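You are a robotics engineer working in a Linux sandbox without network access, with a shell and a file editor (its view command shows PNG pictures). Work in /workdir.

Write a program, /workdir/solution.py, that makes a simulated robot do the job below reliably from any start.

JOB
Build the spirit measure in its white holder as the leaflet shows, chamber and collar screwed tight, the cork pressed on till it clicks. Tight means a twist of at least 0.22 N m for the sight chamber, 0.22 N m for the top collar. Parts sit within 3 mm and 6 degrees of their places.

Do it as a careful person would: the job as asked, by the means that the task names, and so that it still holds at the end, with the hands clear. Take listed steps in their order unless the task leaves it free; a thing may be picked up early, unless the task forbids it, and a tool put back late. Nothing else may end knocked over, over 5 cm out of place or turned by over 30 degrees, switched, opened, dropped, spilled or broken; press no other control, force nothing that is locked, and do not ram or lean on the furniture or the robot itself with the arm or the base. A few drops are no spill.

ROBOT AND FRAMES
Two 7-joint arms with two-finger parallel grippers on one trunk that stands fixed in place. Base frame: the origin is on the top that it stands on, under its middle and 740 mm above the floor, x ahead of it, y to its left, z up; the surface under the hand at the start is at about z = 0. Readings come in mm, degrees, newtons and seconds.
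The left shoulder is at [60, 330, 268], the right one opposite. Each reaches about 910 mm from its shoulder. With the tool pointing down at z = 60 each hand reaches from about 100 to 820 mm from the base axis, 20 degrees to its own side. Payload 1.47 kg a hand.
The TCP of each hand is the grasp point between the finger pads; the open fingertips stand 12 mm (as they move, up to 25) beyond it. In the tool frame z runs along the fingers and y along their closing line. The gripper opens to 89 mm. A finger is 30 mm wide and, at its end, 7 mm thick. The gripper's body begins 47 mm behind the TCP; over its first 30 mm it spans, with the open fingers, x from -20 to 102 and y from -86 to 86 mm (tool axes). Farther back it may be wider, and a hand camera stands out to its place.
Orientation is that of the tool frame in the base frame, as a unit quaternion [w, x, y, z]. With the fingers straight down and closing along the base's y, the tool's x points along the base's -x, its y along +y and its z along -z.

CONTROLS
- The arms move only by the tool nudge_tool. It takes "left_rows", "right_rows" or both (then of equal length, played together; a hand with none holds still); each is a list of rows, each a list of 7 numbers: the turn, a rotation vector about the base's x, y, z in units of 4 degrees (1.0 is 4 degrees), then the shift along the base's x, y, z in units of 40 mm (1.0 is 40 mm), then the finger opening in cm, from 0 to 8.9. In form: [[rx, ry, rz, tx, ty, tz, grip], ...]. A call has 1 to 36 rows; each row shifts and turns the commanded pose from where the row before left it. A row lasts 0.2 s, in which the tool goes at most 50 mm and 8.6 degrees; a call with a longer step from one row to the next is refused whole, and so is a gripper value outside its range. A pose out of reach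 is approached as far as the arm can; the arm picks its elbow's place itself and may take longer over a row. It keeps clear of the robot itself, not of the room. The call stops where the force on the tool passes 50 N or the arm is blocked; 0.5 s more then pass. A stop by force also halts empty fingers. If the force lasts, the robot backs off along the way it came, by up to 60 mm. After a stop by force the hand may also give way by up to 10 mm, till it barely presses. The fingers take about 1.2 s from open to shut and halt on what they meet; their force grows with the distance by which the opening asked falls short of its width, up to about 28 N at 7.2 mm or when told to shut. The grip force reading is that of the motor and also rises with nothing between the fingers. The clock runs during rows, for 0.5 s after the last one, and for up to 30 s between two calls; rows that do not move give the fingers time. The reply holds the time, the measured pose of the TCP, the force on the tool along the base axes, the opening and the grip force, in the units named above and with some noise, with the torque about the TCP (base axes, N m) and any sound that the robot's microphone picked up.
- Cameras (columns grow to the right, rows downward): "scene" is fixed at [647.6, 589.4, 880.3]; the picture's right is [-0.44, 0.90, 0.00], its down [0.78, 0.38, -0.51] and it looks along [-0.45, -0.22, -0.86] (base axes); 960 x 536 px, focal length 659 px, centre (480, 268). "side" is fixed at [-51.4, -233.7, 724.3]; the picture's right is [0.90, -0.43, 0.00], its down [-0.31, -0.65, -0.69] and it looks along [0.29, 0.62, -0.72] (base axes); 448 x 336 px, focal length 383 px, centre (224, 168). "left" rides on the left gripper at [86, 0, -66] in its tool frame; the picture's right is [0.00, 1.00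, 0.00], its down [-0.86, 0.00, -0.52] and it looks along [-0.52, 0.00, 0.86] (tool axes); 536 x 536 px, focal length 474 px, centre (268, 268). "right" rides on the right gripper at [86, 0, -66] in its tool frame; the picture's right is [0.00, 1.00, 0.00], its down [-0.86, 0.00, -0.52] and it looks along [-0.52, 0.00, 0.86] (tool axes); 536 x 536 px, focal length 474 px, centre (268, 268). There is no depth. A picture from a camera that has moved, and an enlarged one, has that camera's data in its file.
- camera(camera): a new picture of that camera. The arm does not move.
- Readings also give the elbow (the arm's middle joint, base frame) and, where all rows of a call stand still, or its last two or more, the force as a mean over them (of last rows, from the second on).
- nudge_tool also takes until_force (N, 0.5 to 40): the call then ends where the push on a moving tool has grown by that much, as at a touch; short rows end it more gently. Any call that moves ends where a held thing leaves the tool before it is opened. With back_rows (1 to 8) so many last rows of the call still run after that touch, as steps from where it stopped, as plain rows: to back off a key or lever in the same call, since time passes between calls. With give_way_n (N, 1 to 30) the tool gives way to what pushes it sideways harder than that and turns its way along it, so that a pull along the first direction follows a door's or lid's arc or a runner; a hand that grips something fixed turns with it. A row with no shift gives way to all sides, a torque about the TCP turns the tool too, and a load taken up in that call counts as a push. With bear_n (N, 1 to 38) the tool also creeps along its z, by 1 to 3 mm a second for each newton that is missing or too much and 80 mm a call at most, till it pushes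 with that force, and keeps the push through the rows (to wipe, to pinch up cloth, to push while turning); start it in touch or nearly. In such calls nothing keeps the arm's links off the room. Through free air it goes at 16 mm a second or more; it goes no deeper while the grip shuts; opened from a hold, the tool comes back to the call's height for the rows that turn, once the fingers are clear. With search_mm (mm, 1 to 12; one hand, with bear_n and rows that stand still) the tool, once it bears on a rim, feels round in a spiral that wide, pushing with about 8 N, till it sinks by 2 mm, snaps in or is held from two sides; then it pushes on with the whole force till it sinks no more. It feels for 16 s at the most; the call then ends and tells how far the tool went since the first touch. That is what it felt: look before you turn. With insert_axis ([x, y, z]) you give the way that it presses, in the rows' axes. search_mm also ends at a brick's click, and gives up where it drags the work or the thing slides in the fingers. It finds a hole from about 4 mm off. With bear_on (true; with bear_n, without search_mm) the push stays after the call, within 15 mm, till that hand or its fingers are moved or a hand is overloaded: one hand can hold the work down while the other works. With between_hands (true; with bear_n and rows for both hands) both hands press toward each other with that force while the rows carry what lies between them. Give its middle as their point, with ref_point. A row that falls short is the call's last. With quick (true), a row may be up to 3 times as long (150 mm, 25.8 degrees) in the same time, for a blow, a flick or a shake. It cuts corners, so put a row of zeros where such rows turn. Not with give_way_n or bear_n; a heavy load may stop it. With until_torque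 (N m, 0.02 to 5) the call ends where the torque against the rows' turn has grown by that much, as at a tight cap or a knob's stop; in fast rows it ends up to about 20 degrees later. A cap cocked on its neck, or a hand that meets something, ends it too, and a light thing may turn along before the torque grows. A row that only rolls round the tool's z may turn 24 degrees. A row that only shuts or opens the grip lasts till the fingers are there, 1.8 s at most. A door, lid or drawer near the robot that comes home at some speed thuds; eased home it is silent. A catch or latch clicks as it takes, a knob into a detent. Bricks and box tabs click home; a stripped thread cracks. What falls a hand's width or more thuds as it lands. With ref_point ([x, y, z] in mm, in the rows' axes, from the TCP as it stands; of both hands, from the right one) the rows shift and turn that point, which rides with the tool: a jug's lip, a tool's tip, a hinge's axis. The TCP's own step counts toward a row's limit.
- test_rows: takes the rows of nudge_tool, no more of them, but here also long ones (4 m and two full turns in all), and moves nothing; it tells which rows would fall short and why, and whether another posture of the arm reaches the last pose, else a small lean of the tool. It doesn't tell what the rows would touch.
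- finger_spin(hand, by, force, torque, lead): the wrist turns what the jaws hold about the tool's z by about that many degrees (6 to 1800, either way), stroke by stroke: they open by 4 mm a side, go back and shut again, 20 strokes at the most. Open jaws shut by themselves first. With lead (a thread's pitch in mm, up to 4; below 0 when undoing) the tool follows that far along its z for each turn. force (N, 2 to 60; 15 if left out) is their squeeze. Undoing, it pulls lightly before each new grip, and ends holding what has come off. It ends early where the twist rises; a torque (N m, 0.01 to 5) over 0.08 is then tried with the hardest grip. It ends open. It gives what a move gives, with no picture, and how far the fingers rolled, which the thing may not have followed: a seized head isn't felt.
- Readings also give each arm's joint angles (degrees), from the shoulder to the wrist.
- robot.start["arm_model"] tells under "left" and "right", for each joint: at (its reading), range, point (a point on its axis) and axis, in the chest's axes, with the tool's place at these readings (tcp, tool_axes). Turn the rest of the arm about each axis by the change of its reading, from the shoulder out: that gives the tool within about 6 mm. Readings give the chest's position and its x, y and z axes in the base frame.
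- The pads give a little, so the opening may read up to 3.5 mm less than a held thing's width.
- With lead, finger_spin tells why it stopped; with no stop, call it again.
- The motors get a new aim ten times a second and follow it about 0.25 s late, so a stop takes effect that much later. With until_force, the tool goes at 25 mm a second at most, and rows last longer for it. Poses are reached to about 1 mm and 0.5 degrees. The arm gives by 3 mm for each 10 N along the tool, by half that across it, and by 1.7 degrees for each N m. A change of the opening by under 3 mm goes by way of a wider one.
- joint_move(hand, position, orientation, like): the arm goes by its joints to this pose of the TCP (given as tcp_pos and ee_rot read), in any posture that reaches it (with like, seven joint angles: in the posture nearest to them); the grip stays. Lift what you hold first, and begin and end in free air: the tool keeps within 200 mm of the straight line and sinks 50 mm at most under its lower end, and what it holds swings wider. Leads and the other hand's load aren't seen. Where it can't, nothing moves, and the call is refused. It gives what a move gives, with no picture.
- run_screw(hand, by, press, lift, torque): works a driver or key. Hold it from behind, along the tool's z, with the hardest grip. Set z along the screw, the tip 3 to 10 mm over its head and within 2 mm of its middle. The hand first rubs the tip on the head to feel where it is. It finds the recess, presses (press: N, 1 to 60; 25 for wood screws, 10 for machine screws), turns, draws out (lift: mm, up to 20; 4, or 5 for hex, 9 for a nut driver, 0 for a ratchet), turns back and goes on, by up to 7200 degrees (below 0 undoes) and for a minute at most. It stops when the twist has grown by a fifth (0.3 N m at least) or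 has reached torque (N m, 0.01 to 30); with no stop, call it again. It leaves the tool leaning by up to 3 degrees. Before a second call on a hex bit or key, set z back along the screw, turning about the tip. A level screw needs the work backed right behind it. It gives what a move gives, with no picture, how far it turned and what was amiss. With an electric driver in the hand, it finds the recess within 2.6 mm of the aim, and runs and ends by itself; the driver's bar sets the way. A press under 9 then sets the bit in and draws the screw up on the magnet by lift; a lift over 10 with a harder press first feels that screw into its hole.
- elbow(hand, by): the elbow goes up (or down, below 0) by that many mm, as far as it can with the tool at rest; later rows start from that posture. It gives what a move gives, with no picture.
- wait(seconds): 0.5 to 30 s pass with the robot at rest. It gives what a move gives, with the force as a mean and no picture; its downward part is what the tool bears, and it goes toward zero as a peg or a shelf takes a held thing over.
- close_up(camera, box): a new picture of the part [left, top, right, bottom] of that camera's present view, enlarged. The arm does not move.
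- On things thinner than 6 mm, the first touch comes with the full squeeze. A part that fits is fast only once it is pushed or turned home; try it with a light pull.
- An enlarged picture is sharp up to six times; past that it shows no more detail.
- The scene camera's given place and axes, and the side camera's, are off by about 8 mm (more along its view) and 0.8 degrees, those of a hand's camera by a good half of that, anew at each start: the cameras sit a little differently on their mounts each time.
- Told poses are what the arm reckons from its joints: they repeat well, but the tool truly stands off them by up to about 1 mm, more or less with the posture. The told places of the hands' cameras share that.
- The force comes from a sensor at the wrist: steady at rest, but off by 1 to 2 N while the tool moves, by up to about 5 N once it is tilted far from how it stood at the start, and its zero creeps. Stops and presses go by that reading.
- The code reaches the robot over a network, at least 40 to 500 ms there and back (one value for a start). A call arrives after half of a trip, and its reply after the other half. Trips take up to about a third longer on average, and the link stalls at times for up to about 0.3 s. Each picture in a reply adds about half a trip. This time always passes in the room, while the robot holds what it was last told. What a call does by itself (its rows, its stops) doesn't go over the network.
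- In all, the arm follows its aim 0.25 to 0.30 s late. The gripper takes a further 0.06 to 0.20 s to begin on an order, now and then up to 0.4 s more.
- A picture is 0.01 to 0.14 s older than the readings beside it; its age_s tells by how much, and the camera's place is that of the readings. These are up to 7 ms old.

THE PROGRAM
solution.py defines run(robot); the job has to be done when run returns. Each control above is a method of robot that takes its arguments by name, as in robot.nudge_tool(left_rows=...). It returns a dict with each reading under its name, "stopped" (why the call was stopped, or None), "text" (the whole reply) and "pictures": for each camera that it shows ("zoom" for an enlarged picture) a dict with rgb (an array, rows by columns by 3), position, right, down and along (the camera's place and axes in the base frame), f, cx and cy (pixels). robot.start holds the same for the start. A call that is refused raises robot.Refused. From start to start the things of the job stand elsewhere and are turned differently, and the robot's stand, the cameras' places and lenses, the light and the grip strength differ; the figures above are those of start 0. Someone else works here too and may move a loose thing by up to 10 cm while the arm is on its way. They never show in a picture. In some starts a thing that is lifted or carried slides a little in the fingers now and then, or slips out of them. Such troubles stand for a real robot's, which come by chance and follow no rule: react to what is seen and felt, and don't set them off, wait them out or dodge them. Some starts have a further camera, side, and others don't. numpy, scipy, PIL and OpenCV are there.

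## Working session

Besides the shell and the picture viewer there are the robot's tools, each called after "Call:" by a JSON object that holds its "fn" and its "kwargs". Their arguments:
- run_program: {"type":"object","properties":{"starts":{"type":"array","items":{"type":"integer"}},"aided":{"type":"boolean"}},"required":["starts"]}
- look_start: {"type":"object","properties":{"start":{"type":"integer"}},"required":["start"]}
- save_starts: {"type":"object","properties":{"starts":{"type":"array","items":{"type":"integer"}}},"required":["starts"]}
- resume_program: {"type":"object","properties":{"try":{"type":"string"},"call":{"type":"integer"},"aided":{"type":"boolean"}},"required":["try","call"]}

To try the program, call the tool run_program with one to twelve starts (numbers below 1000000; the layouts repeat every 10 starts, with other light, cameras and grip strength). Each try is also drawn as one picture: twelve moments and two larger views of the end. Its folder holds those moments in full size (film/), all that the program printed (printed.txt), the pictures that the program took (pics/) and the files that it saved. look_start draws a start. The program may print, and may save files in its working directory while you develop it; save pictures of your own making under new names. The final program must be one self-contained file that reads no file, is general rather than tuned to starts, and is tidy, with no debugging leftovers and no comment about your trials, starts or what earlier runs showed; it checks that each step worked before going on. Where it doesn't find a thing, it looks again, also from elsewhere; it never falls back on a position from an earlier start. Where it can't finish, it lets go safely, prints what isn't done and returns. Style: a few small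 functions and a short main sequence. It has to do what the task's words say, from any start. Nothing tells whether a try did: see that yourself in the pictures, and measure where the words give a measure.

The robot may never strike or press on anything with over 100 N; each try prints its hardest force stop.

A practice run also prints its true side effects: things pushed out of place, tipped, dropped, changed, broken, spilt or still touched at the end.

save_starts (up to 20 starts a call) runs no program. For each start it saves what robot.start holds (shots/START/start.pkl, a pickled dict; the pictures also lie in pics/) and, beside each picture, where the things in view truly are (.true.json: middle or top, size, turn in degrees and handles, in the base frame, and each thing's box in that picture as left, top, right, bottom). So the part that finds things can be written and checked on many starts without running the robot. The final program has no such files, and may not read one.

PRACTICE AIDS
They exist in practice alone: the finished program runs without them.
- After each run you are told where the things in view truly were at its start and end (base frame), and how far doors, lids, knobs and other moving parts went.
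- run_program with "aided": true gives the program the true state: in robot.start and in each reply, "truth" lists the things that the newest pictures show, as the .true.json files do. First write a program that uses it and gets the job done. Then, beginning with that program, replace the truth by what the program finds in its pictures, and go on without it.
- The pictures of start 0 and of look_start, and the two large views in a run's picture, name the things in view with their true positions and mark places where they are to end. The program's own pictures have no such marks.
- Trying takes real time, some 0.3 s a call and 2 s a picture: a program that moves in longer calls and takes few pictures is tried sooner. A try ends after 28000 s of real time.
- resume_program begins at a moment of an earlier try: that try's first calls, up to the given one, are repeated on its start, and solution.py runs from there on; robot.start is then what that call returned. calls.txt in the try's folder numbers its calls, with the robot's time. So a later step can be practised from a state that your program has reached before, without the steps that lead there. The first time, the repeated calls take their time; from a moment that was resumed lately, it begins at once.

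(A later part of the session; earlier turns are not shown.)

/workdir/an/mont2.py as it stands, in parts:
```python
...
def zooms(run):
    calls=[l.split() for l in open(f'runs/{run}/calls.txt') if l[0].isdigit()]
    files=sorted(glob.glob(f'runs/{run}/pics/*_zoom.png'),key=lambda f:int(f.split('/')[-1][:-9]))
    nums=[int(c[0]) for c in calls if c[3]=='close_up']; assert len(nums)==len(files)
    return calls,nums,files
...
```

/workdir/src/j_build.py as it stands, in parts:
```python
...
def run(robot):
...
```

Call:
{"fn": "run_program", "kwargs": {"starts": [326,327,328,329,330,331]}}

```text
start 326: the program ran to its end; ended at 930 s after 468 calls; force stops 0; side effects: none; picture: runs/071_start326/film.png
truly, at the start (base frame, mm): valve body middle [247.0, 273.0, 30.0], turned -141.0 degrees; valve spring middle [328.0, 352.0, 19.0], turned -17.0 degrees; plunger middle [252.0, 406.0, 25.0], turned -168.0 degrees; chamber seal middle [144.0, 579.0, 21.0], turned 24.0 degrees; chamber seal middle [176.0, 506.0, 21.0], turned 24.0 degrees; size ring middle [176.0, 383.0, 6.0], turned 47.0 degrees; sight chamber middle [395.0, 276.0, 34.0], turned 160.0 degrees; top collar middle [405.0, 395.0, 27.0], turned 37.0 degrees; bottle cork middle [352.0, 169.0, 13.0], turned -128.0 degrees; shaker mat middle [255.0, 35.0, 3.0], turned -90.0 degrees; linen organiser middle [152.0, 910.0, 18.0], turned -180.0 degrees; small shaker middle [250.0, -153.0, 68.0], turned -90.0 degrees; shaker leaflet middle [559.0, -180.0, 133.0], turned -90.0 degrees; drying board middle [197.0, 558.0, 16.0], turned -66.0 degrees; divider middle [380.0, 745.0, 34.0], turned 180.0 degrees; divider rest middle [380.0, 745.0, 10.0], turned 180.0 degrees
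truly, at the end (base frame, mm): valve body middle [312.0, 400.0, 36.0], turned -89.0 degrees; valve spring middle [305.0, 400.0, 65.0], turned 0.0 degrees; plunger middle [305.0, 401.0, 83.0], turned -179.0 degrees; chamber seal middle [305.0, 400.0, 105.0], turned -20.0 degrees; chamber seal middle [305.0, 400.0, 49.0], turned -19.0 degrees; size ring middle [306.0, 400.0, 134.0], turned 32.0 degrees; sight chamber middle [305.0, 400.0, 86.0], turned 179.0 degrees; top collar middle [305.0, 400.0, 135.0], turned 35.0 degrees; bottle cork middle [305.0, 400.0, 153.0], turned 89.0 degrees; measure leaflet middle [578.0, 396.0, 133.0], turned -92.0 degrees; drying board middle [197.0, 558.0, 16.0], turned -66.0 degrees; grip block middle [335.0, -380.0, 61.0], turned -90.0 degrees; mixing ball middle [335.0, -458.0, 26.0], turned 0.0 degrees; shaker tray middle [285.0, -380.0, 7.0], turned -90.0 degrees; divider middle [380.0, 745.0, 34.0], turned 180.0 degrees; neck seal middle [335.0, -302.0, 9.0], turned 0.0 degrees
Setback: the arm was stopped: stopped (left hand): the held thing left the tool; the commanded pose is now the measured one
Setback: the cork is no longer where it was

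start 327: the program ran to its end; ended at 720 s after 356 calls; force stops 0; side effects: none; picture: runs/071_start327/film.png
truly, at the start (base frame, mm): valve body middle [233.0, 292.0, 30.0], turned 52.0 degrees; valve spring middle [240.0, 416.0, 7.0], turned -90.0 degrees; plunger middle [141.0, 580.0, 25.0], turned -48.0 degrees; chamber seal middle [256.0, 618.0, 21.0], turned -4.0 degrees; chamber seal middle [251.0, 538.0, 21.0], turned -4.0 degrees; size ring middle [381.0, 249.0, 6.0], turned -134.0 degrees; sight chamber middle [430.0, 426.0, 34.0], turned -102.0 degrees; top collar middle [415.0, 336.0, 27.0], turned 47.0 degrees; bottle cork middle [180.0, 213.0, 13.0], turned 12.0 degrees; shaker mat middle [255.0, 35.0, 3.0], turned -90.0 degrees; small shaker middle [250.0, -153.0, 68.0], turned -90.0 degrees; shaker leaflet middle [559.0, -180.0, 133.0], turned -90.0 degrees; linen organiser middle [152.0, 910.0, 18.0], turned -180.0 degrees; drying board middle [293.0, 576.0, 16.0], turned -94.0 degrees; divider middle [380.0, 745.0, 34.0], turned 180.0 degrees
truly, at the end (base frame, mm): valve body middle [312.0, 400.0, 36.0], turned -89.0 degrees; valve spring middle [305.0, 401.0, 65.0], turned -124.0 degrees; plunger middle [305.0, 401.0, 83.0], turned -105.0 degrees; chamber seal middle [305.0, 400.0, 105.0], turned -18.0 degrees; chamber seal middle [305.0, 400.0, 49.0], turned -32.0 degrees; size ring middle [306.0, 400.0, 134.0], turned -104.0 degrees; sight chamber middle [305.0, 400.0, 86.0], turned -112.0 degrees; top collar middle [305.0, 400.0, 135.0], turned 57.0 degrees; bottle cork middle [305.0, 400.0, 153.0], turned 71.0 degrees; drying board middle [293.0, 576.0, 16.0], turned -94.0 degrees; measure leaflet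 middle [599.0, 396.0, 133.0], turned -89.0 degrees; grip block middle [335.0, -380.0, 61.0], turned -90.0 degrees; mixing ball middle [335.0, -458.0, 26.0], turned 0.0 degrees; shaker tray middle [285.0, -380.0, 7.0], turned -90.0 degrees; divider middle [380.0, 745.0, 34.0], turned 180.0 degrees; divider rest middle [380.0, 745.0, 10.0], turned 180.0 degrees

start 328: the program ran to its end; ended at 679 s after 360 calls; force stops 0; side effects: none; picture: runs/071_start328/film.png
truly, at the start (base frame, mm): valve body middle [115.0, 614.0, 30.0], turned 0.0 degrees; valve spring middle [96.0, 419.0, 13.0], turned 78.0 degrees; plunger middle [141.0, 491.0, 25.0], turned -172.0 degrees; chamber seal middle [225.0, 653.0, 21.0], turned 8.0 degrees; chamber seal middle [236.0, 574.0, 21.0], turned 8.0 degrees; size ring middle [437.0, 436.0, 6.0], turned 60.0 degrees; sight chamber middle [248.0, 317.0, 34.0], turned -178.0 degrees; top collar middle [181.0, 345.0, 27.0], turned 107.0 degrees; bottle cork middle [395.0, 325.0, 13.0], turned -6.0 degrees; shaker mat middle [255.0, 85.0, 3.0], turned -90.0 degrees; small shaker middle [250.0, -103.0, 68.0], turned -90.0 degrees; shaker leaflet middle [559.0, -130.0, 133.0], turned -90.0 degrees; linen organiser middle [152.0, 960.0, 18.0], turned -180.0 degrees; drying board middle [270.0, 619.0, 16.0], turned -82.0 degrees; divider middle [380.0, 795.0, 34.0], turned 180.0 degrees; measure leaflet middle [592.0, 353.0, 133.0], turned -89.0 degrees
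truly, at the end (base frame, mm): valve body middle [312.0, 450.0, 36.0], turned -89.0 degrees; chamber seal middle [305.0, 450.0, 105.0], turned 9.0 degrees; chamber seal middle [306.0, 450.0, 49.0], turned -18.0 degrees; size ring middle [304.0, 450.0, 134.0], turned 75.0 degrees; sight chamber middle [305.0, 450.0, 86.0], turned -159.0 degrees; top collar middle [305.0, 450.0, 135.0], turned 115.0 degrees; bottle cork middle [305.0, 450.0, 153.0], turned 10.0 degrees; drying board middle [270.0, 619.0, 16.0], turned -82.0 degrees; measure leaflet middle [592.0, 353.0, 133.0], turned -89.0 degrees; grip block middle [335.0, -330.0, 61.0], turned -90.0 degrees; mixing ball middle [335.0, -408.0, 26.0], turned 0.0 degrees; divider middle [380.0, 795.0, 34.0], turned 180.0 degrees; shaker tray middle [285.0, -330.0, 7.0], turned -90.0 degrees; divider rest middle [380.0, 795.0, 10.0], turned 180.0 degrees

start 329: the program ran to its end; ended at 1058 s after 461 calls; force stops 0; side effects: none; picture: runs/071_start329/film.png
truly, at the start (base frame, mm): valve body middle [158.0, 483.0, 30.0], turned 83.0 degrees; valve spring middle [340.0, 266.0, 13.0], turned -83.0 degrees; plunger middle [374.0, 675.0, 25.0], turned 167.0 degrees; chamber seal middle [262.0, 585.0, 21.0], turned 13.0 degrees; chamber seal middle [281.0, 507.0, 21.0], turned 13.0 degrees; size ring middle [322.0, 204.0, 6.0], turned 96.0 degrees; sight chamber middle [434.0, 415.0, 34.0], turned 73.0 degrees; top collar middle [233.0, 225.0, 27.0], turned 135.0 degrees; bottle cork middle [428.0, 323.0, 13.0], turned 81.0 degrees; shaker leaflet middle [559.0, -180.0, 133.0], turned -90.0 degrees; shaker mat middle [255.0, 35.0, 3.0], turned -90.0 degrees; measure leaflet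 middle [589.0, 321.0, 133.0], turned -94.0 degrees; small shaker middle [250.0, -153.0, 68.0], turned -90.0 degrees; linen organiser middle [152.0, 910.0, 18.0], turned -180.0 degrees; neck seal middle [335.0, -302.0, 9.0], turned 0.0 degrees; divider middle [380.0, 745.0, 34.0], turned 180.0 degrees
truly, at the end (base frame, mm): valve body middle [311.0, 400.0, 36.0], turned -90.0 degrees; valve spring middle [305.0, 400.0, 65.0], turned -43.0 degrees; plunger middle [306.0, 401.0, 83.0], turned -149.0 degrees; chamber seal middle [305.0, 399.0, 105.0], turned 60.0 degrees; chamber seal middle [305.0, 400.0, 49.0], turned 58.0 degrees; size ring middle [305.0, 399.0, 134.0], turned 140.0 degrees; sight chamber middle [305.0, 400.0, 86.0], turned 106.0 degrees; top collar middle [305.0, 400.0, 135.0], turned 166.0 degrees; bottle cork middle [305.0, 400.0, 153.0], turned 126.0 degrees; drying board middle [310.0, 555.0, 16.0], turned -77.0 degrees; measure leaflet middle [589.0, 321.0, 133.0], turned -94.0 degrees; grip block middle [335.0, -380.0, 61.0], turned -90.0 degrees; mixing ball middle [335.0, -458.0, 26.0], turned 0.0 degrees; shaker tray middle [285.0, -380.0, 7.0], turned -90.0 degrees; divider middle [380.0, 745.0, 34.0], turned 180.0 degrees; divider rest middle [380.0, 745.0, 10.0], turned 180.0 degrees
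Setback: the valve body is not in the fingers
Setback: the spring is no longer where it was

start 330: the program ran to its end; ended at 713 s after 323 calls; force stops 0; side effects: none; picture: runs/071_start330/film.png
truly, at the start (base frame, mm): valve body middle [121.0, 202.0, 30.0], turned -70.0 degrees; valve spring middle [196.0, 595.0, 13.0], turned -118.0 degrees; plunger middle [147.0, 558.0, 25.0], turned 119.0 degrees; chamber seal middle [318.0, 580.0, 21.0], turned -3.0 degrees; chamber seal middle [314.0, 500.0, 21.0], turned -3.0 degrees; size ring middle [389.0, 370.0, 6.0], turned -146.0 degrees; sight chamber middle [221.0, 296.0, 34.0], turned -58.0 degrees; top collar middle [97.0, 79.0, 27.0], turned 56.0 degrees; bottle cork middle [216.0, 356.0, 13.0], turned -73.0 degrees; shaker mat middle [255.0, -15.0, 3.0], turned -90.0 degrees; linen organiser middle [152.0, 860.0, 18.0], turned -180.0 degrees; small shaker middle [250.0, -203.0, 68.0], turned -90.0 degrees; shaker leaflet middle [559.0, -230.0, 133.0], turned -90.0 degrees; measure leaflet middle [611.0, 313.0, 133.0], turned -89.0 degrees; divider middle [380.0, 695.0, 34.0], turned 180.0 degrees; divider rest middle [380.0, 695.0, 10.0], turned 180.0 degrees
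truly, at the end (base frame, mm): valve body middle [312.0, 350.0, 36.0], turned -89.0 degrees; valve spring middle [305.0, 350.0, 65.0], turned -177.0 degrees; plunger middle [305.0, 351.0, 83.0], turned 59.0 degrees; chamber seal middle [305.0, 350.0, 49.0], turned -48.0 degrees; chamber seal middle [306.0, 350.0, 105.0], turned 70.0 degrees; size ring middle [305.0, 350.0, 134.0], turned -146.0 degrees; sight chamber middle [305.0, 350.0, 86.0], turned -53.0 degrees; top collar middle [305.0, 350.0, 135.0], turned 116.0 degrees; bottle cork middle [305.0, 350.0, 153.0], turned -134.0 degrees; drying board middle [356.0, 537.0, 16.0], turned -93.0 degrees; measure leaflet middle [611.0, 313.0, 133.0], turned -89.0 degrees; grip block middle [335.0, -430.0, 61.0], turned -90.0 degrees; mixing ball middle [335.0, -508.0, 26.0], turned 0.0 degrees; shaker tray middle [285.0, -430.0, 7.0], turned -90.0 degrees; divider middle [380.0, 695.0, 34.0], turned 180.0 degrees; neck seal middle [335.0, -352.0, 9.0], turned 0.0 degrees

start 331: the program ran to its end; ended at 804 s after 396 calls; force stops 0; side effects: none; picture: runs/071_start331/film.png
truly, at the start (base frame, mm): valve body middle [99.0, 578.0, 30.0], turned -36.0 degrees; valve spring middle [357.0, 609.0, 13.0], turned -84.0 degrees; plunger middle [362.0, 548.0, 25.0], turned 141.0 degrees; chamber seal middle [214.0, 677.0, 21.0], turned 0.0 degrees; chamber seal middle [214.0, 597.0, 21.0], turned 0.0 degrees; size ring middle [192.0, 466.0, 6.0], turned 9.0 degrees; sight chamber middle [308.0, 305.0, 34.0], turned -45.0 degrees; top collar middle [228.0, 280.0, 27.0], turned 27.0 degrees; bottle cork middle [336.0, 214.0, 13.0], turned -36.0 degrees; shaker leaflet middle [559.0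, -130.0, 133.0], turned -90.0 degrees; small shaker middle [250.0, -103.0, 68.0], turned -90.0 degrees; drying board middle [254.0, 637.0, 16.0], turned -90.0 degrees; shaker mat middle [255.0, 85.0, 3.0], turned -90.0 degrees; linen organiser middle [152.0, 960.0, 18.0], turned -180.0 degrees; divider middle [380.0, 795.0, 34.0], turned 180.0 degrees
truly, at the end (base frame, mm): valve body middle [312.0, 450.0, 36.0], turned -89.0 degrees; valve spring middle [305.0, 449.0, 65.0], turned -99.0 degrees; chamber seal middle [305.0, 450.0, 49.0], turned -66.0 degrees; chamber seal middle [305.0, 450.0, 105.0], turned -81.0 degrees; size ring middle [305.0, 450.0, 134.0], turned 39.0 degrees; sight chamber middle [305.0, 450.0, 86.0], turned -26.0 degrees; top collar middle [305.0, 450.0, 135.0], turned 46.0 degrees; bottle cork middle [305.0, 450.0, 153.0], turned -6.0 degrees; measure leaflet middle [522.0, 441.0, 133.0], turned -94.0 degrees; drying board middle [254.0, 637.0, 16.0], turned -90.0 degrees; grip block middle [335.0, -330.0, 61.0], turned -90.0 degrees; mixing ball middle [335.0, -408.0, 26.0], turned 0.0 degrees; divider middle [380.0, 795.0, 34.0], turned 180.0 degrees; shaker tray middle [285.0, -330.0, 7.0], turned -90.0 degrees; divider rest middle [380.0, 795.0, 10.0], turned 180.0 degrees
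Setback: the lower seal is not seen in the fingers
```

```bash
cd /workdir && cat an/mont2.py; python3 an/mont2.py 070_start320 071_start328 071_start331; for r in 070_start323 070_start325 071_start326 071_start329 071_start331; do echo == $r; cat runs/$r/printed.txt | cut -c1-120; ls runs/$r/pics | grep png | sort -n | sed 's/_zoom.png/z/;s/_left.png/L/' | tr '\n' ' ' | sed -E 's/([0-9]+L )([0-9]+L ){5,}([0-9]+L )/\1.. \3/g'; echo; done
```

```text
import sys,cv2,glob,numpy as np
def zooms(run):
    calls=[l.split() for l in open(f'runs/{run}/calls.txt') if l[0].isdigit()]
    files=sorted(glob.glob(f'runs/{run}/pics/*_zoom.png'),key=lambda f:int(f.split('/')[-1][:-9]))
    nums=[int(c[0]) for c in calls if c[3]=='close_up']; assert len(nums)==len(files)
    return calls,nums,files
def tile(f,tag):
    im=cv2.imread(f); im=cv2.resize((255*(im/255.)**.75).astype(np.uint8)[::-1,::-1],(260,260),interpolation=cv2.INTER_AREA); cv2.putText(im,tag,(3,18),0,.55,(0,255,255),2); return im
if __name__=='__main__':
    rows=[]
    for run in sys.argv[1:]:
        calls,nums,files=zooms(run); spin=next(int(c[0]) for c in calls if c[3]=='finger_spin'); k=sum(n<spin for n in nums)
        rows.append(np.hstack([tile(files[i],f'{run[-3:]} #{nums[i]}') for i in (k-6,k-2,k-1,k,len(files)-1)]))
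    cv2.imwrite('/tmp/a.png',np.vstack(rows))
== 070_start323
Setback: the size ring is no longer where it was
000L 000_right.png 000_scene.png 000_side.png 007L .. 043L 047z 050z 054z 056z 060z 064z 068z 070z 075z 077z 080z 083z 086z 089z 092z 094z 098z 104z 110z 116z 119z 122z 128z 135z 139z 141z 148z 153z 160z 163z 165z 172z 179z 185z 190z 192z 198z 205z 211z 215z 218z 221z 223z 225z 228z 234z 240z 244z 246z 252z 259z 265z 271z 274z 277z 280z 282z 284z 287z 292z 299z 302z 304z 310z 317z 322z 330L .. 359L 361z 365z 367z 372z 374z 377z 383z 389z 394z 396z 402z 409z 415z 419z 421z 427z 
== 070_start325
Setback: the spring is not in the fingers
Setback: the lower seal is not seen in the fingers
000L 000_right.png 000_scene.png 000_side.png 006L .. 042L 047z 051z 054z 058z 061z 063z 066z 068z 071z 074z 078z 080z 085z 087z 091z 093z 096z 098z 102z 104z 108z 110z 117z 124z 128z 131z 137z 144z 151z 153z 157L .. 188L 192z 195z 199z 201z 207z 213z 217z 219z 226z 232z 238z 241z 243z 250z 256z 262z 264z 269L .. 298L 302z 305z 307z 310z 316z 322z 325z 327z 330z 332z 335z 338z 343z 349z 352z 355z 361z 369z 374z 381z 385z 387z 390z 392z 394z 397z 402z 409z 412z 414z 420z 428z 434z 440z 444z 447z 453z 459z 465z 469z 471z 477z 
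== 071_start326
Setback: the arm was stopped: stopped (left hand): the held thing left the tool; the commanded pose is now the measured 
Setback: the cork is no longer where it was
000L 000_right.png 000_scene.png 000_side.png 007L .. 041L 045z 049z 054z 058z 061z 063z 066z 068z 071z 074z 077z 079z 082z 084z 087z 089z 092z 094z 097z 099z 102z 104z 110z 117z 121z 123z 130z 136z 142z 146z 148z 154z 160z 167z 170z 172z 178z 184z 191z 194z 196z 199z 201z 204z 207z 212z 219z 222z 224z 230z 238z 244z 250z 254z 257z 260z 262z 264z 267z 272z 279z 283z 285z 291z 299z 306z 312z 317z 319z 325z 332z 338z 341z 345L .. 374L 377z 381z 383z 386z 393z 399z 406z 417z 425L .. 454L 457z 459z 462z 465z 470z 476z 482z 494z 500z 503z 505z 511z 
== 071_start329
Setback: the valve body is not in the fingers
Setback: the spring is no longer where it was
000L 000_right.png 000_scene.png 000_side.png 006L .. 041L 045z 048z 050z 056z 059z 063z 066z 068z 072z 075z 077z 080z 083z 086z 090z 092z 096z 098z 102z 104z 107z 109z 116z 123z 125z 129L .. 159L 163z 166z 169z 172z 175z 179z 183z 185z 193z 199z 207z 217z 223z 228z 230z 237z 242z 249L .. 278L 281z 284z 288z 291z 294z 296z 299z 301z 306z 313z 316z 318z 324z 330z 337z 341z 343z 349z 354z 361z 364z 366z 369z 371z 373z 376z 381z 388z 391z 393z 399z 406z 412z 418z 421z 423z 426z 428z 430z 433z 439z 445z 448z 450z 456z 463z 468z 474z 478z 480z 486z 491z 498z 501z 503z 509z 
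== 071_start331
Setback: the lower seal is not seen in the fingers
000L 000_right.png 000_scene.png 000_side.png 005L .. 039L 043z 047z 051z 054z 058z 060z 063z 067z 070z 072z 076z 078z 083z 086z 089z 091z 095z 097z 100z 102z 104z 108z 114z 121z 126z 128z 135z 141z 147z 151z 153z 159z 165z 171z 175z 177z 183z 189z 195z 198z 200z 205L .. 235L 238z 241z 244z 246z 253z 259z 262z 264z 269z 271z 274z 280z 286z 289z 291z 294z 297z 299z 302z 308z 315z 318z 320z 326z 333z 338z 344z 348z 350z 353z 355z 358z 361z 366z 372z 375z 377z 383z 391z 396z 402z 407z 409z 415z 422z 428z 431z 433z 439z 
```

View /tmp/a.png

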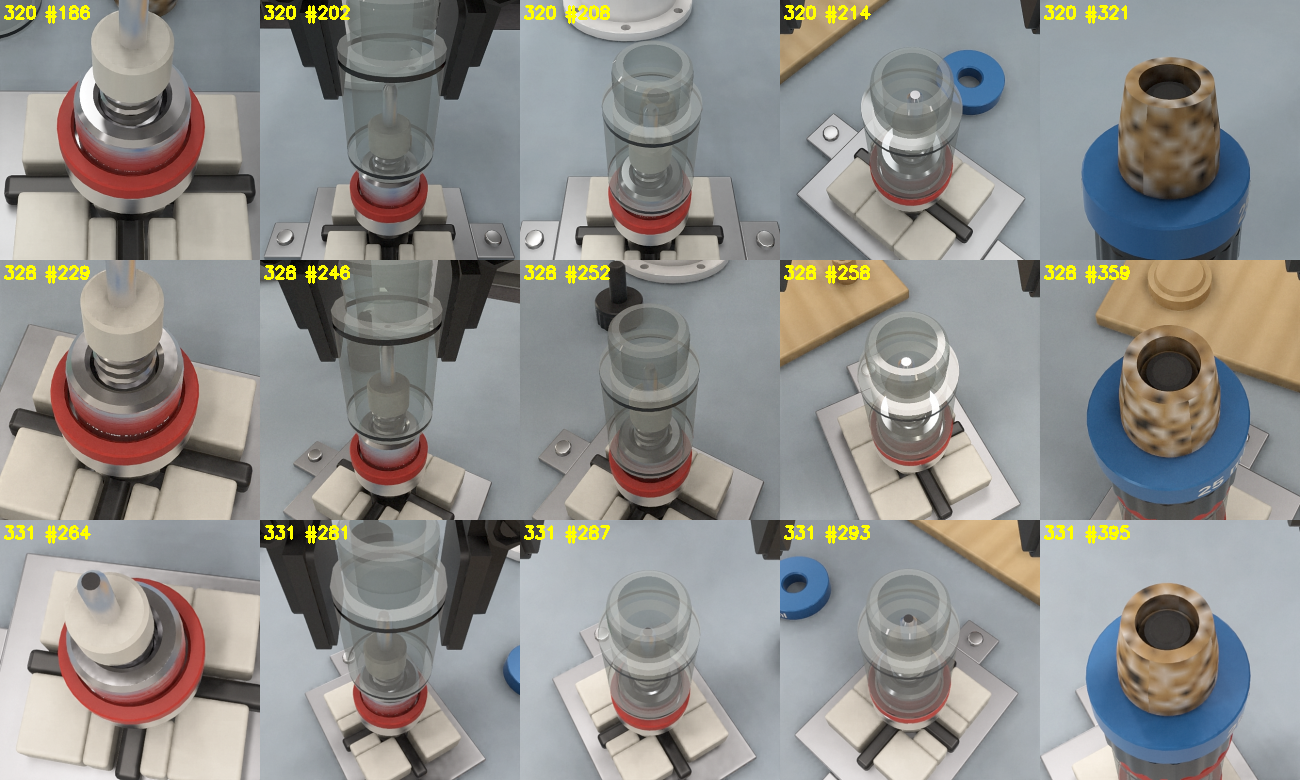

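```bash
cd /workdir && python3 - <<'E'
import cv2,numpy as np
def t(run,n):
    im=cv2.imread(f'runs/{run}/pics/{n:03d}_zoom.png'); im=cv2.resize((255*(im/255.)**.75).astype(np.uint8)[::-1,::-1],(200,200),interpolation=cv2.INTER_AREA); cv2.putText(im,f'{run[-3:]} {n}',(3,16),0,.5,(0,255,255),2); return im
rows=[('070_start323',[317,322,361,365,367,372,374]),('070_start325',[144,151,153,192,195,199,201]),('070_start325',[256,262,264,302,305,307,310]),('071_start326',[332,338,341,377,381,383,386]),('071_start326',[399,406,417,457,459,462,465]),('071_start329',[116,123,125,163,166,169,172]),('071_start329',[230,237,242,281,284,288,291]),('071_start331',[195,198,200,238,241,244,246])]
cv2.imwrite('/tmp/a.png',np.vstack([np.hstack([t(r,n) for n in ns]) for r,ns in rows]))
E
```

```text
(no output)
```

View /tmp/a.png

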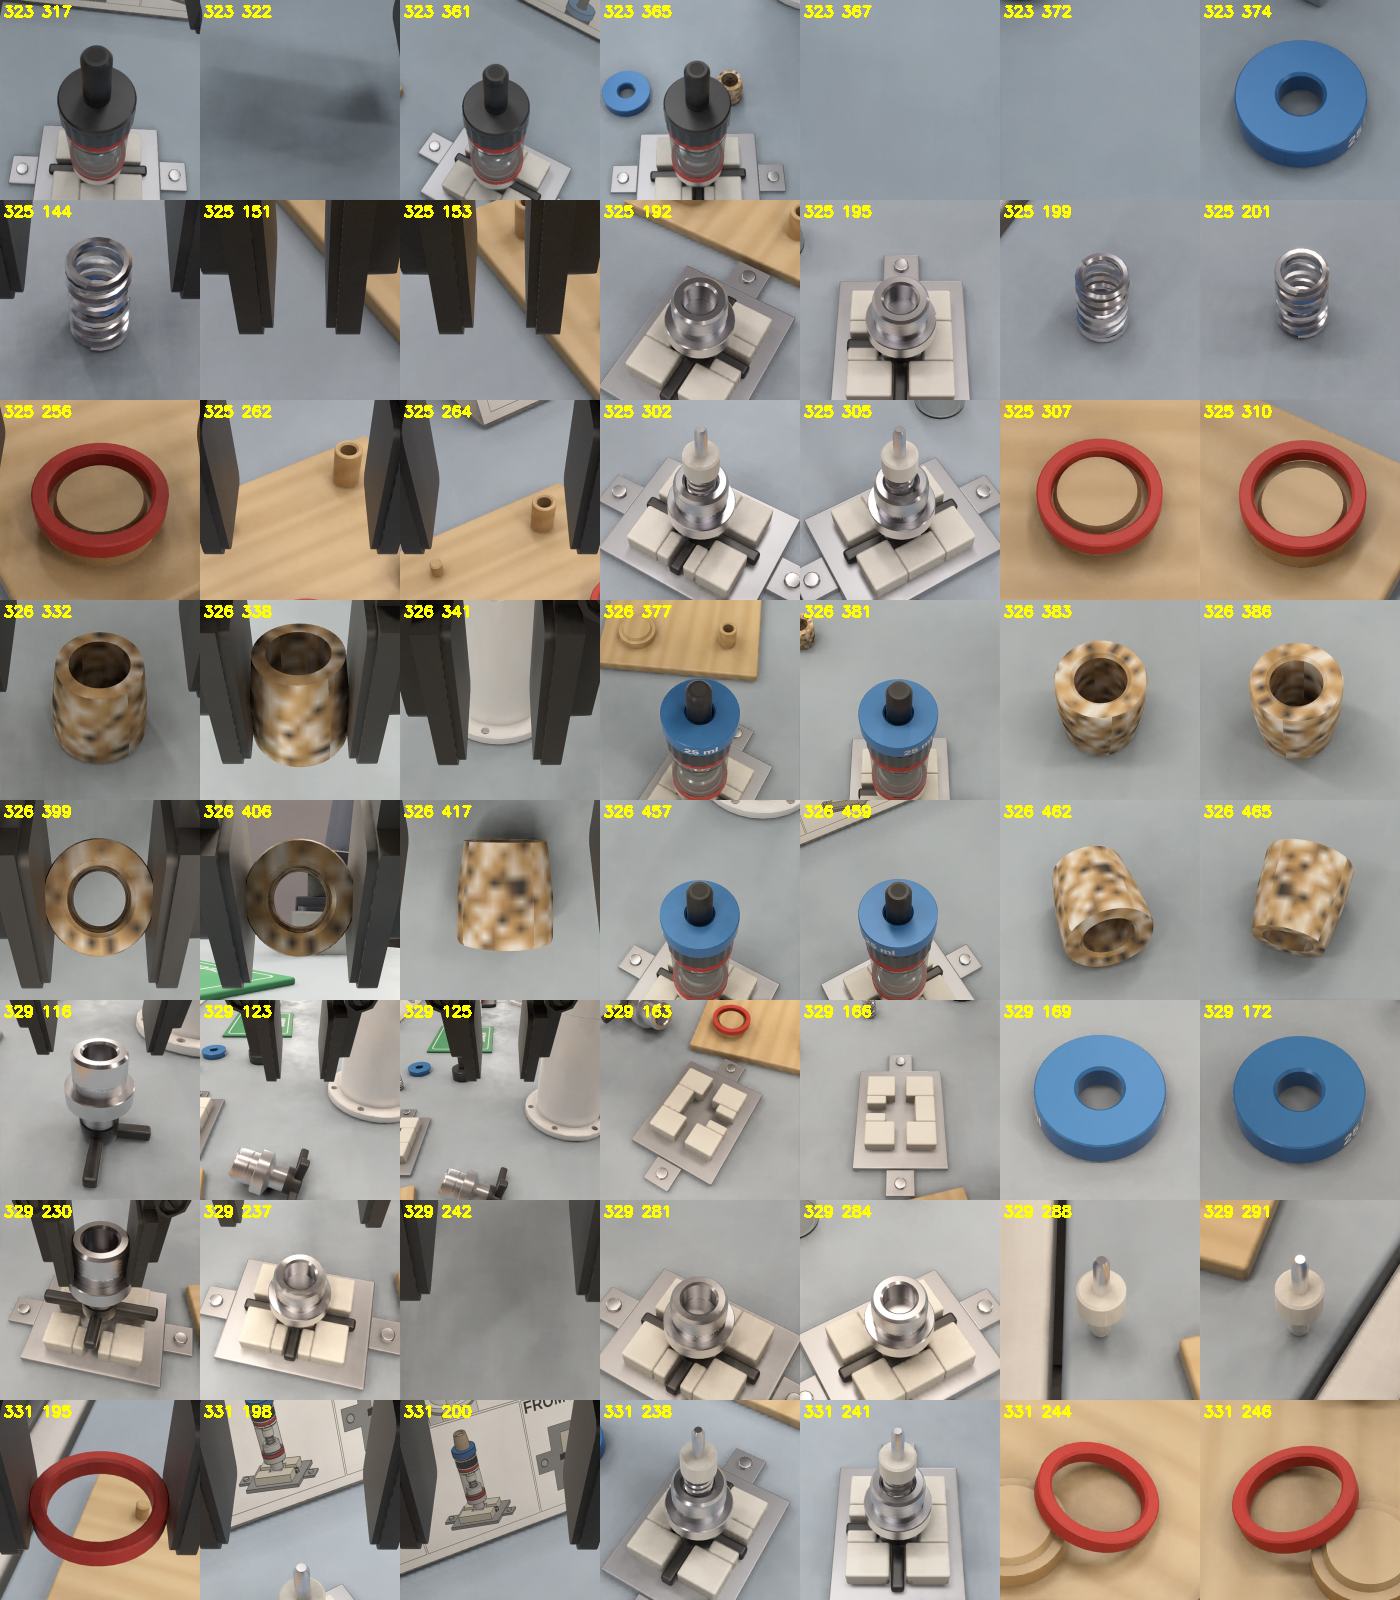

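```bash
cd /workdir && md5sum solution.py old/final_v12.py runs/070_start320/solution.py runs/071_start331/solution.py; grep -n -E "^(import|from) |print\(" solution.py; grep -l "Not done" runs/07[01]_*/printed.txt
```

```text
68f48a9f75187418278cb1ddb6c5c5bb  solution.py
68f48a9f75187418278cb1ddb6c5c5bb  old/final_v12.py
68f48a9f75187418278cb1ddb6c5c5bb  runs/070_start320/solution.py
68f48a9f75187418278cb1ddb6c5c5bb  runs/071_start331/solution.py
2:from contextlib import suppress
3:from dataclasses import dataclass, field, replace
4:from itertools import product
6:import cv2
7:import numpy as np
8:from scipy import ndimage
9:from scipy.spatial import cKDTree
10:from scipy.spatial.transform import Rotation as Rot
372:def footprint(thing, margin):
394:            flat = flat | footprint(thing, 10 + 3 * np.clip(thing.floor, 0, 8))
815:            level |= footprint(other, 6)
817:                raised[footprint(other, 2)], studded[footprint(other, 2)] = PLATE, True
819:                free &= ~footprint(other, 4)
1139:    taken = np.any([~hand.room.bare] + [footprint(thing, 4) for thing in hand.room.known(hand.held)], 0)
1416:            print('Setback:', why)
1422:    print('Not done:', ', '.join(part.name for part in parts if part not in built))
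```

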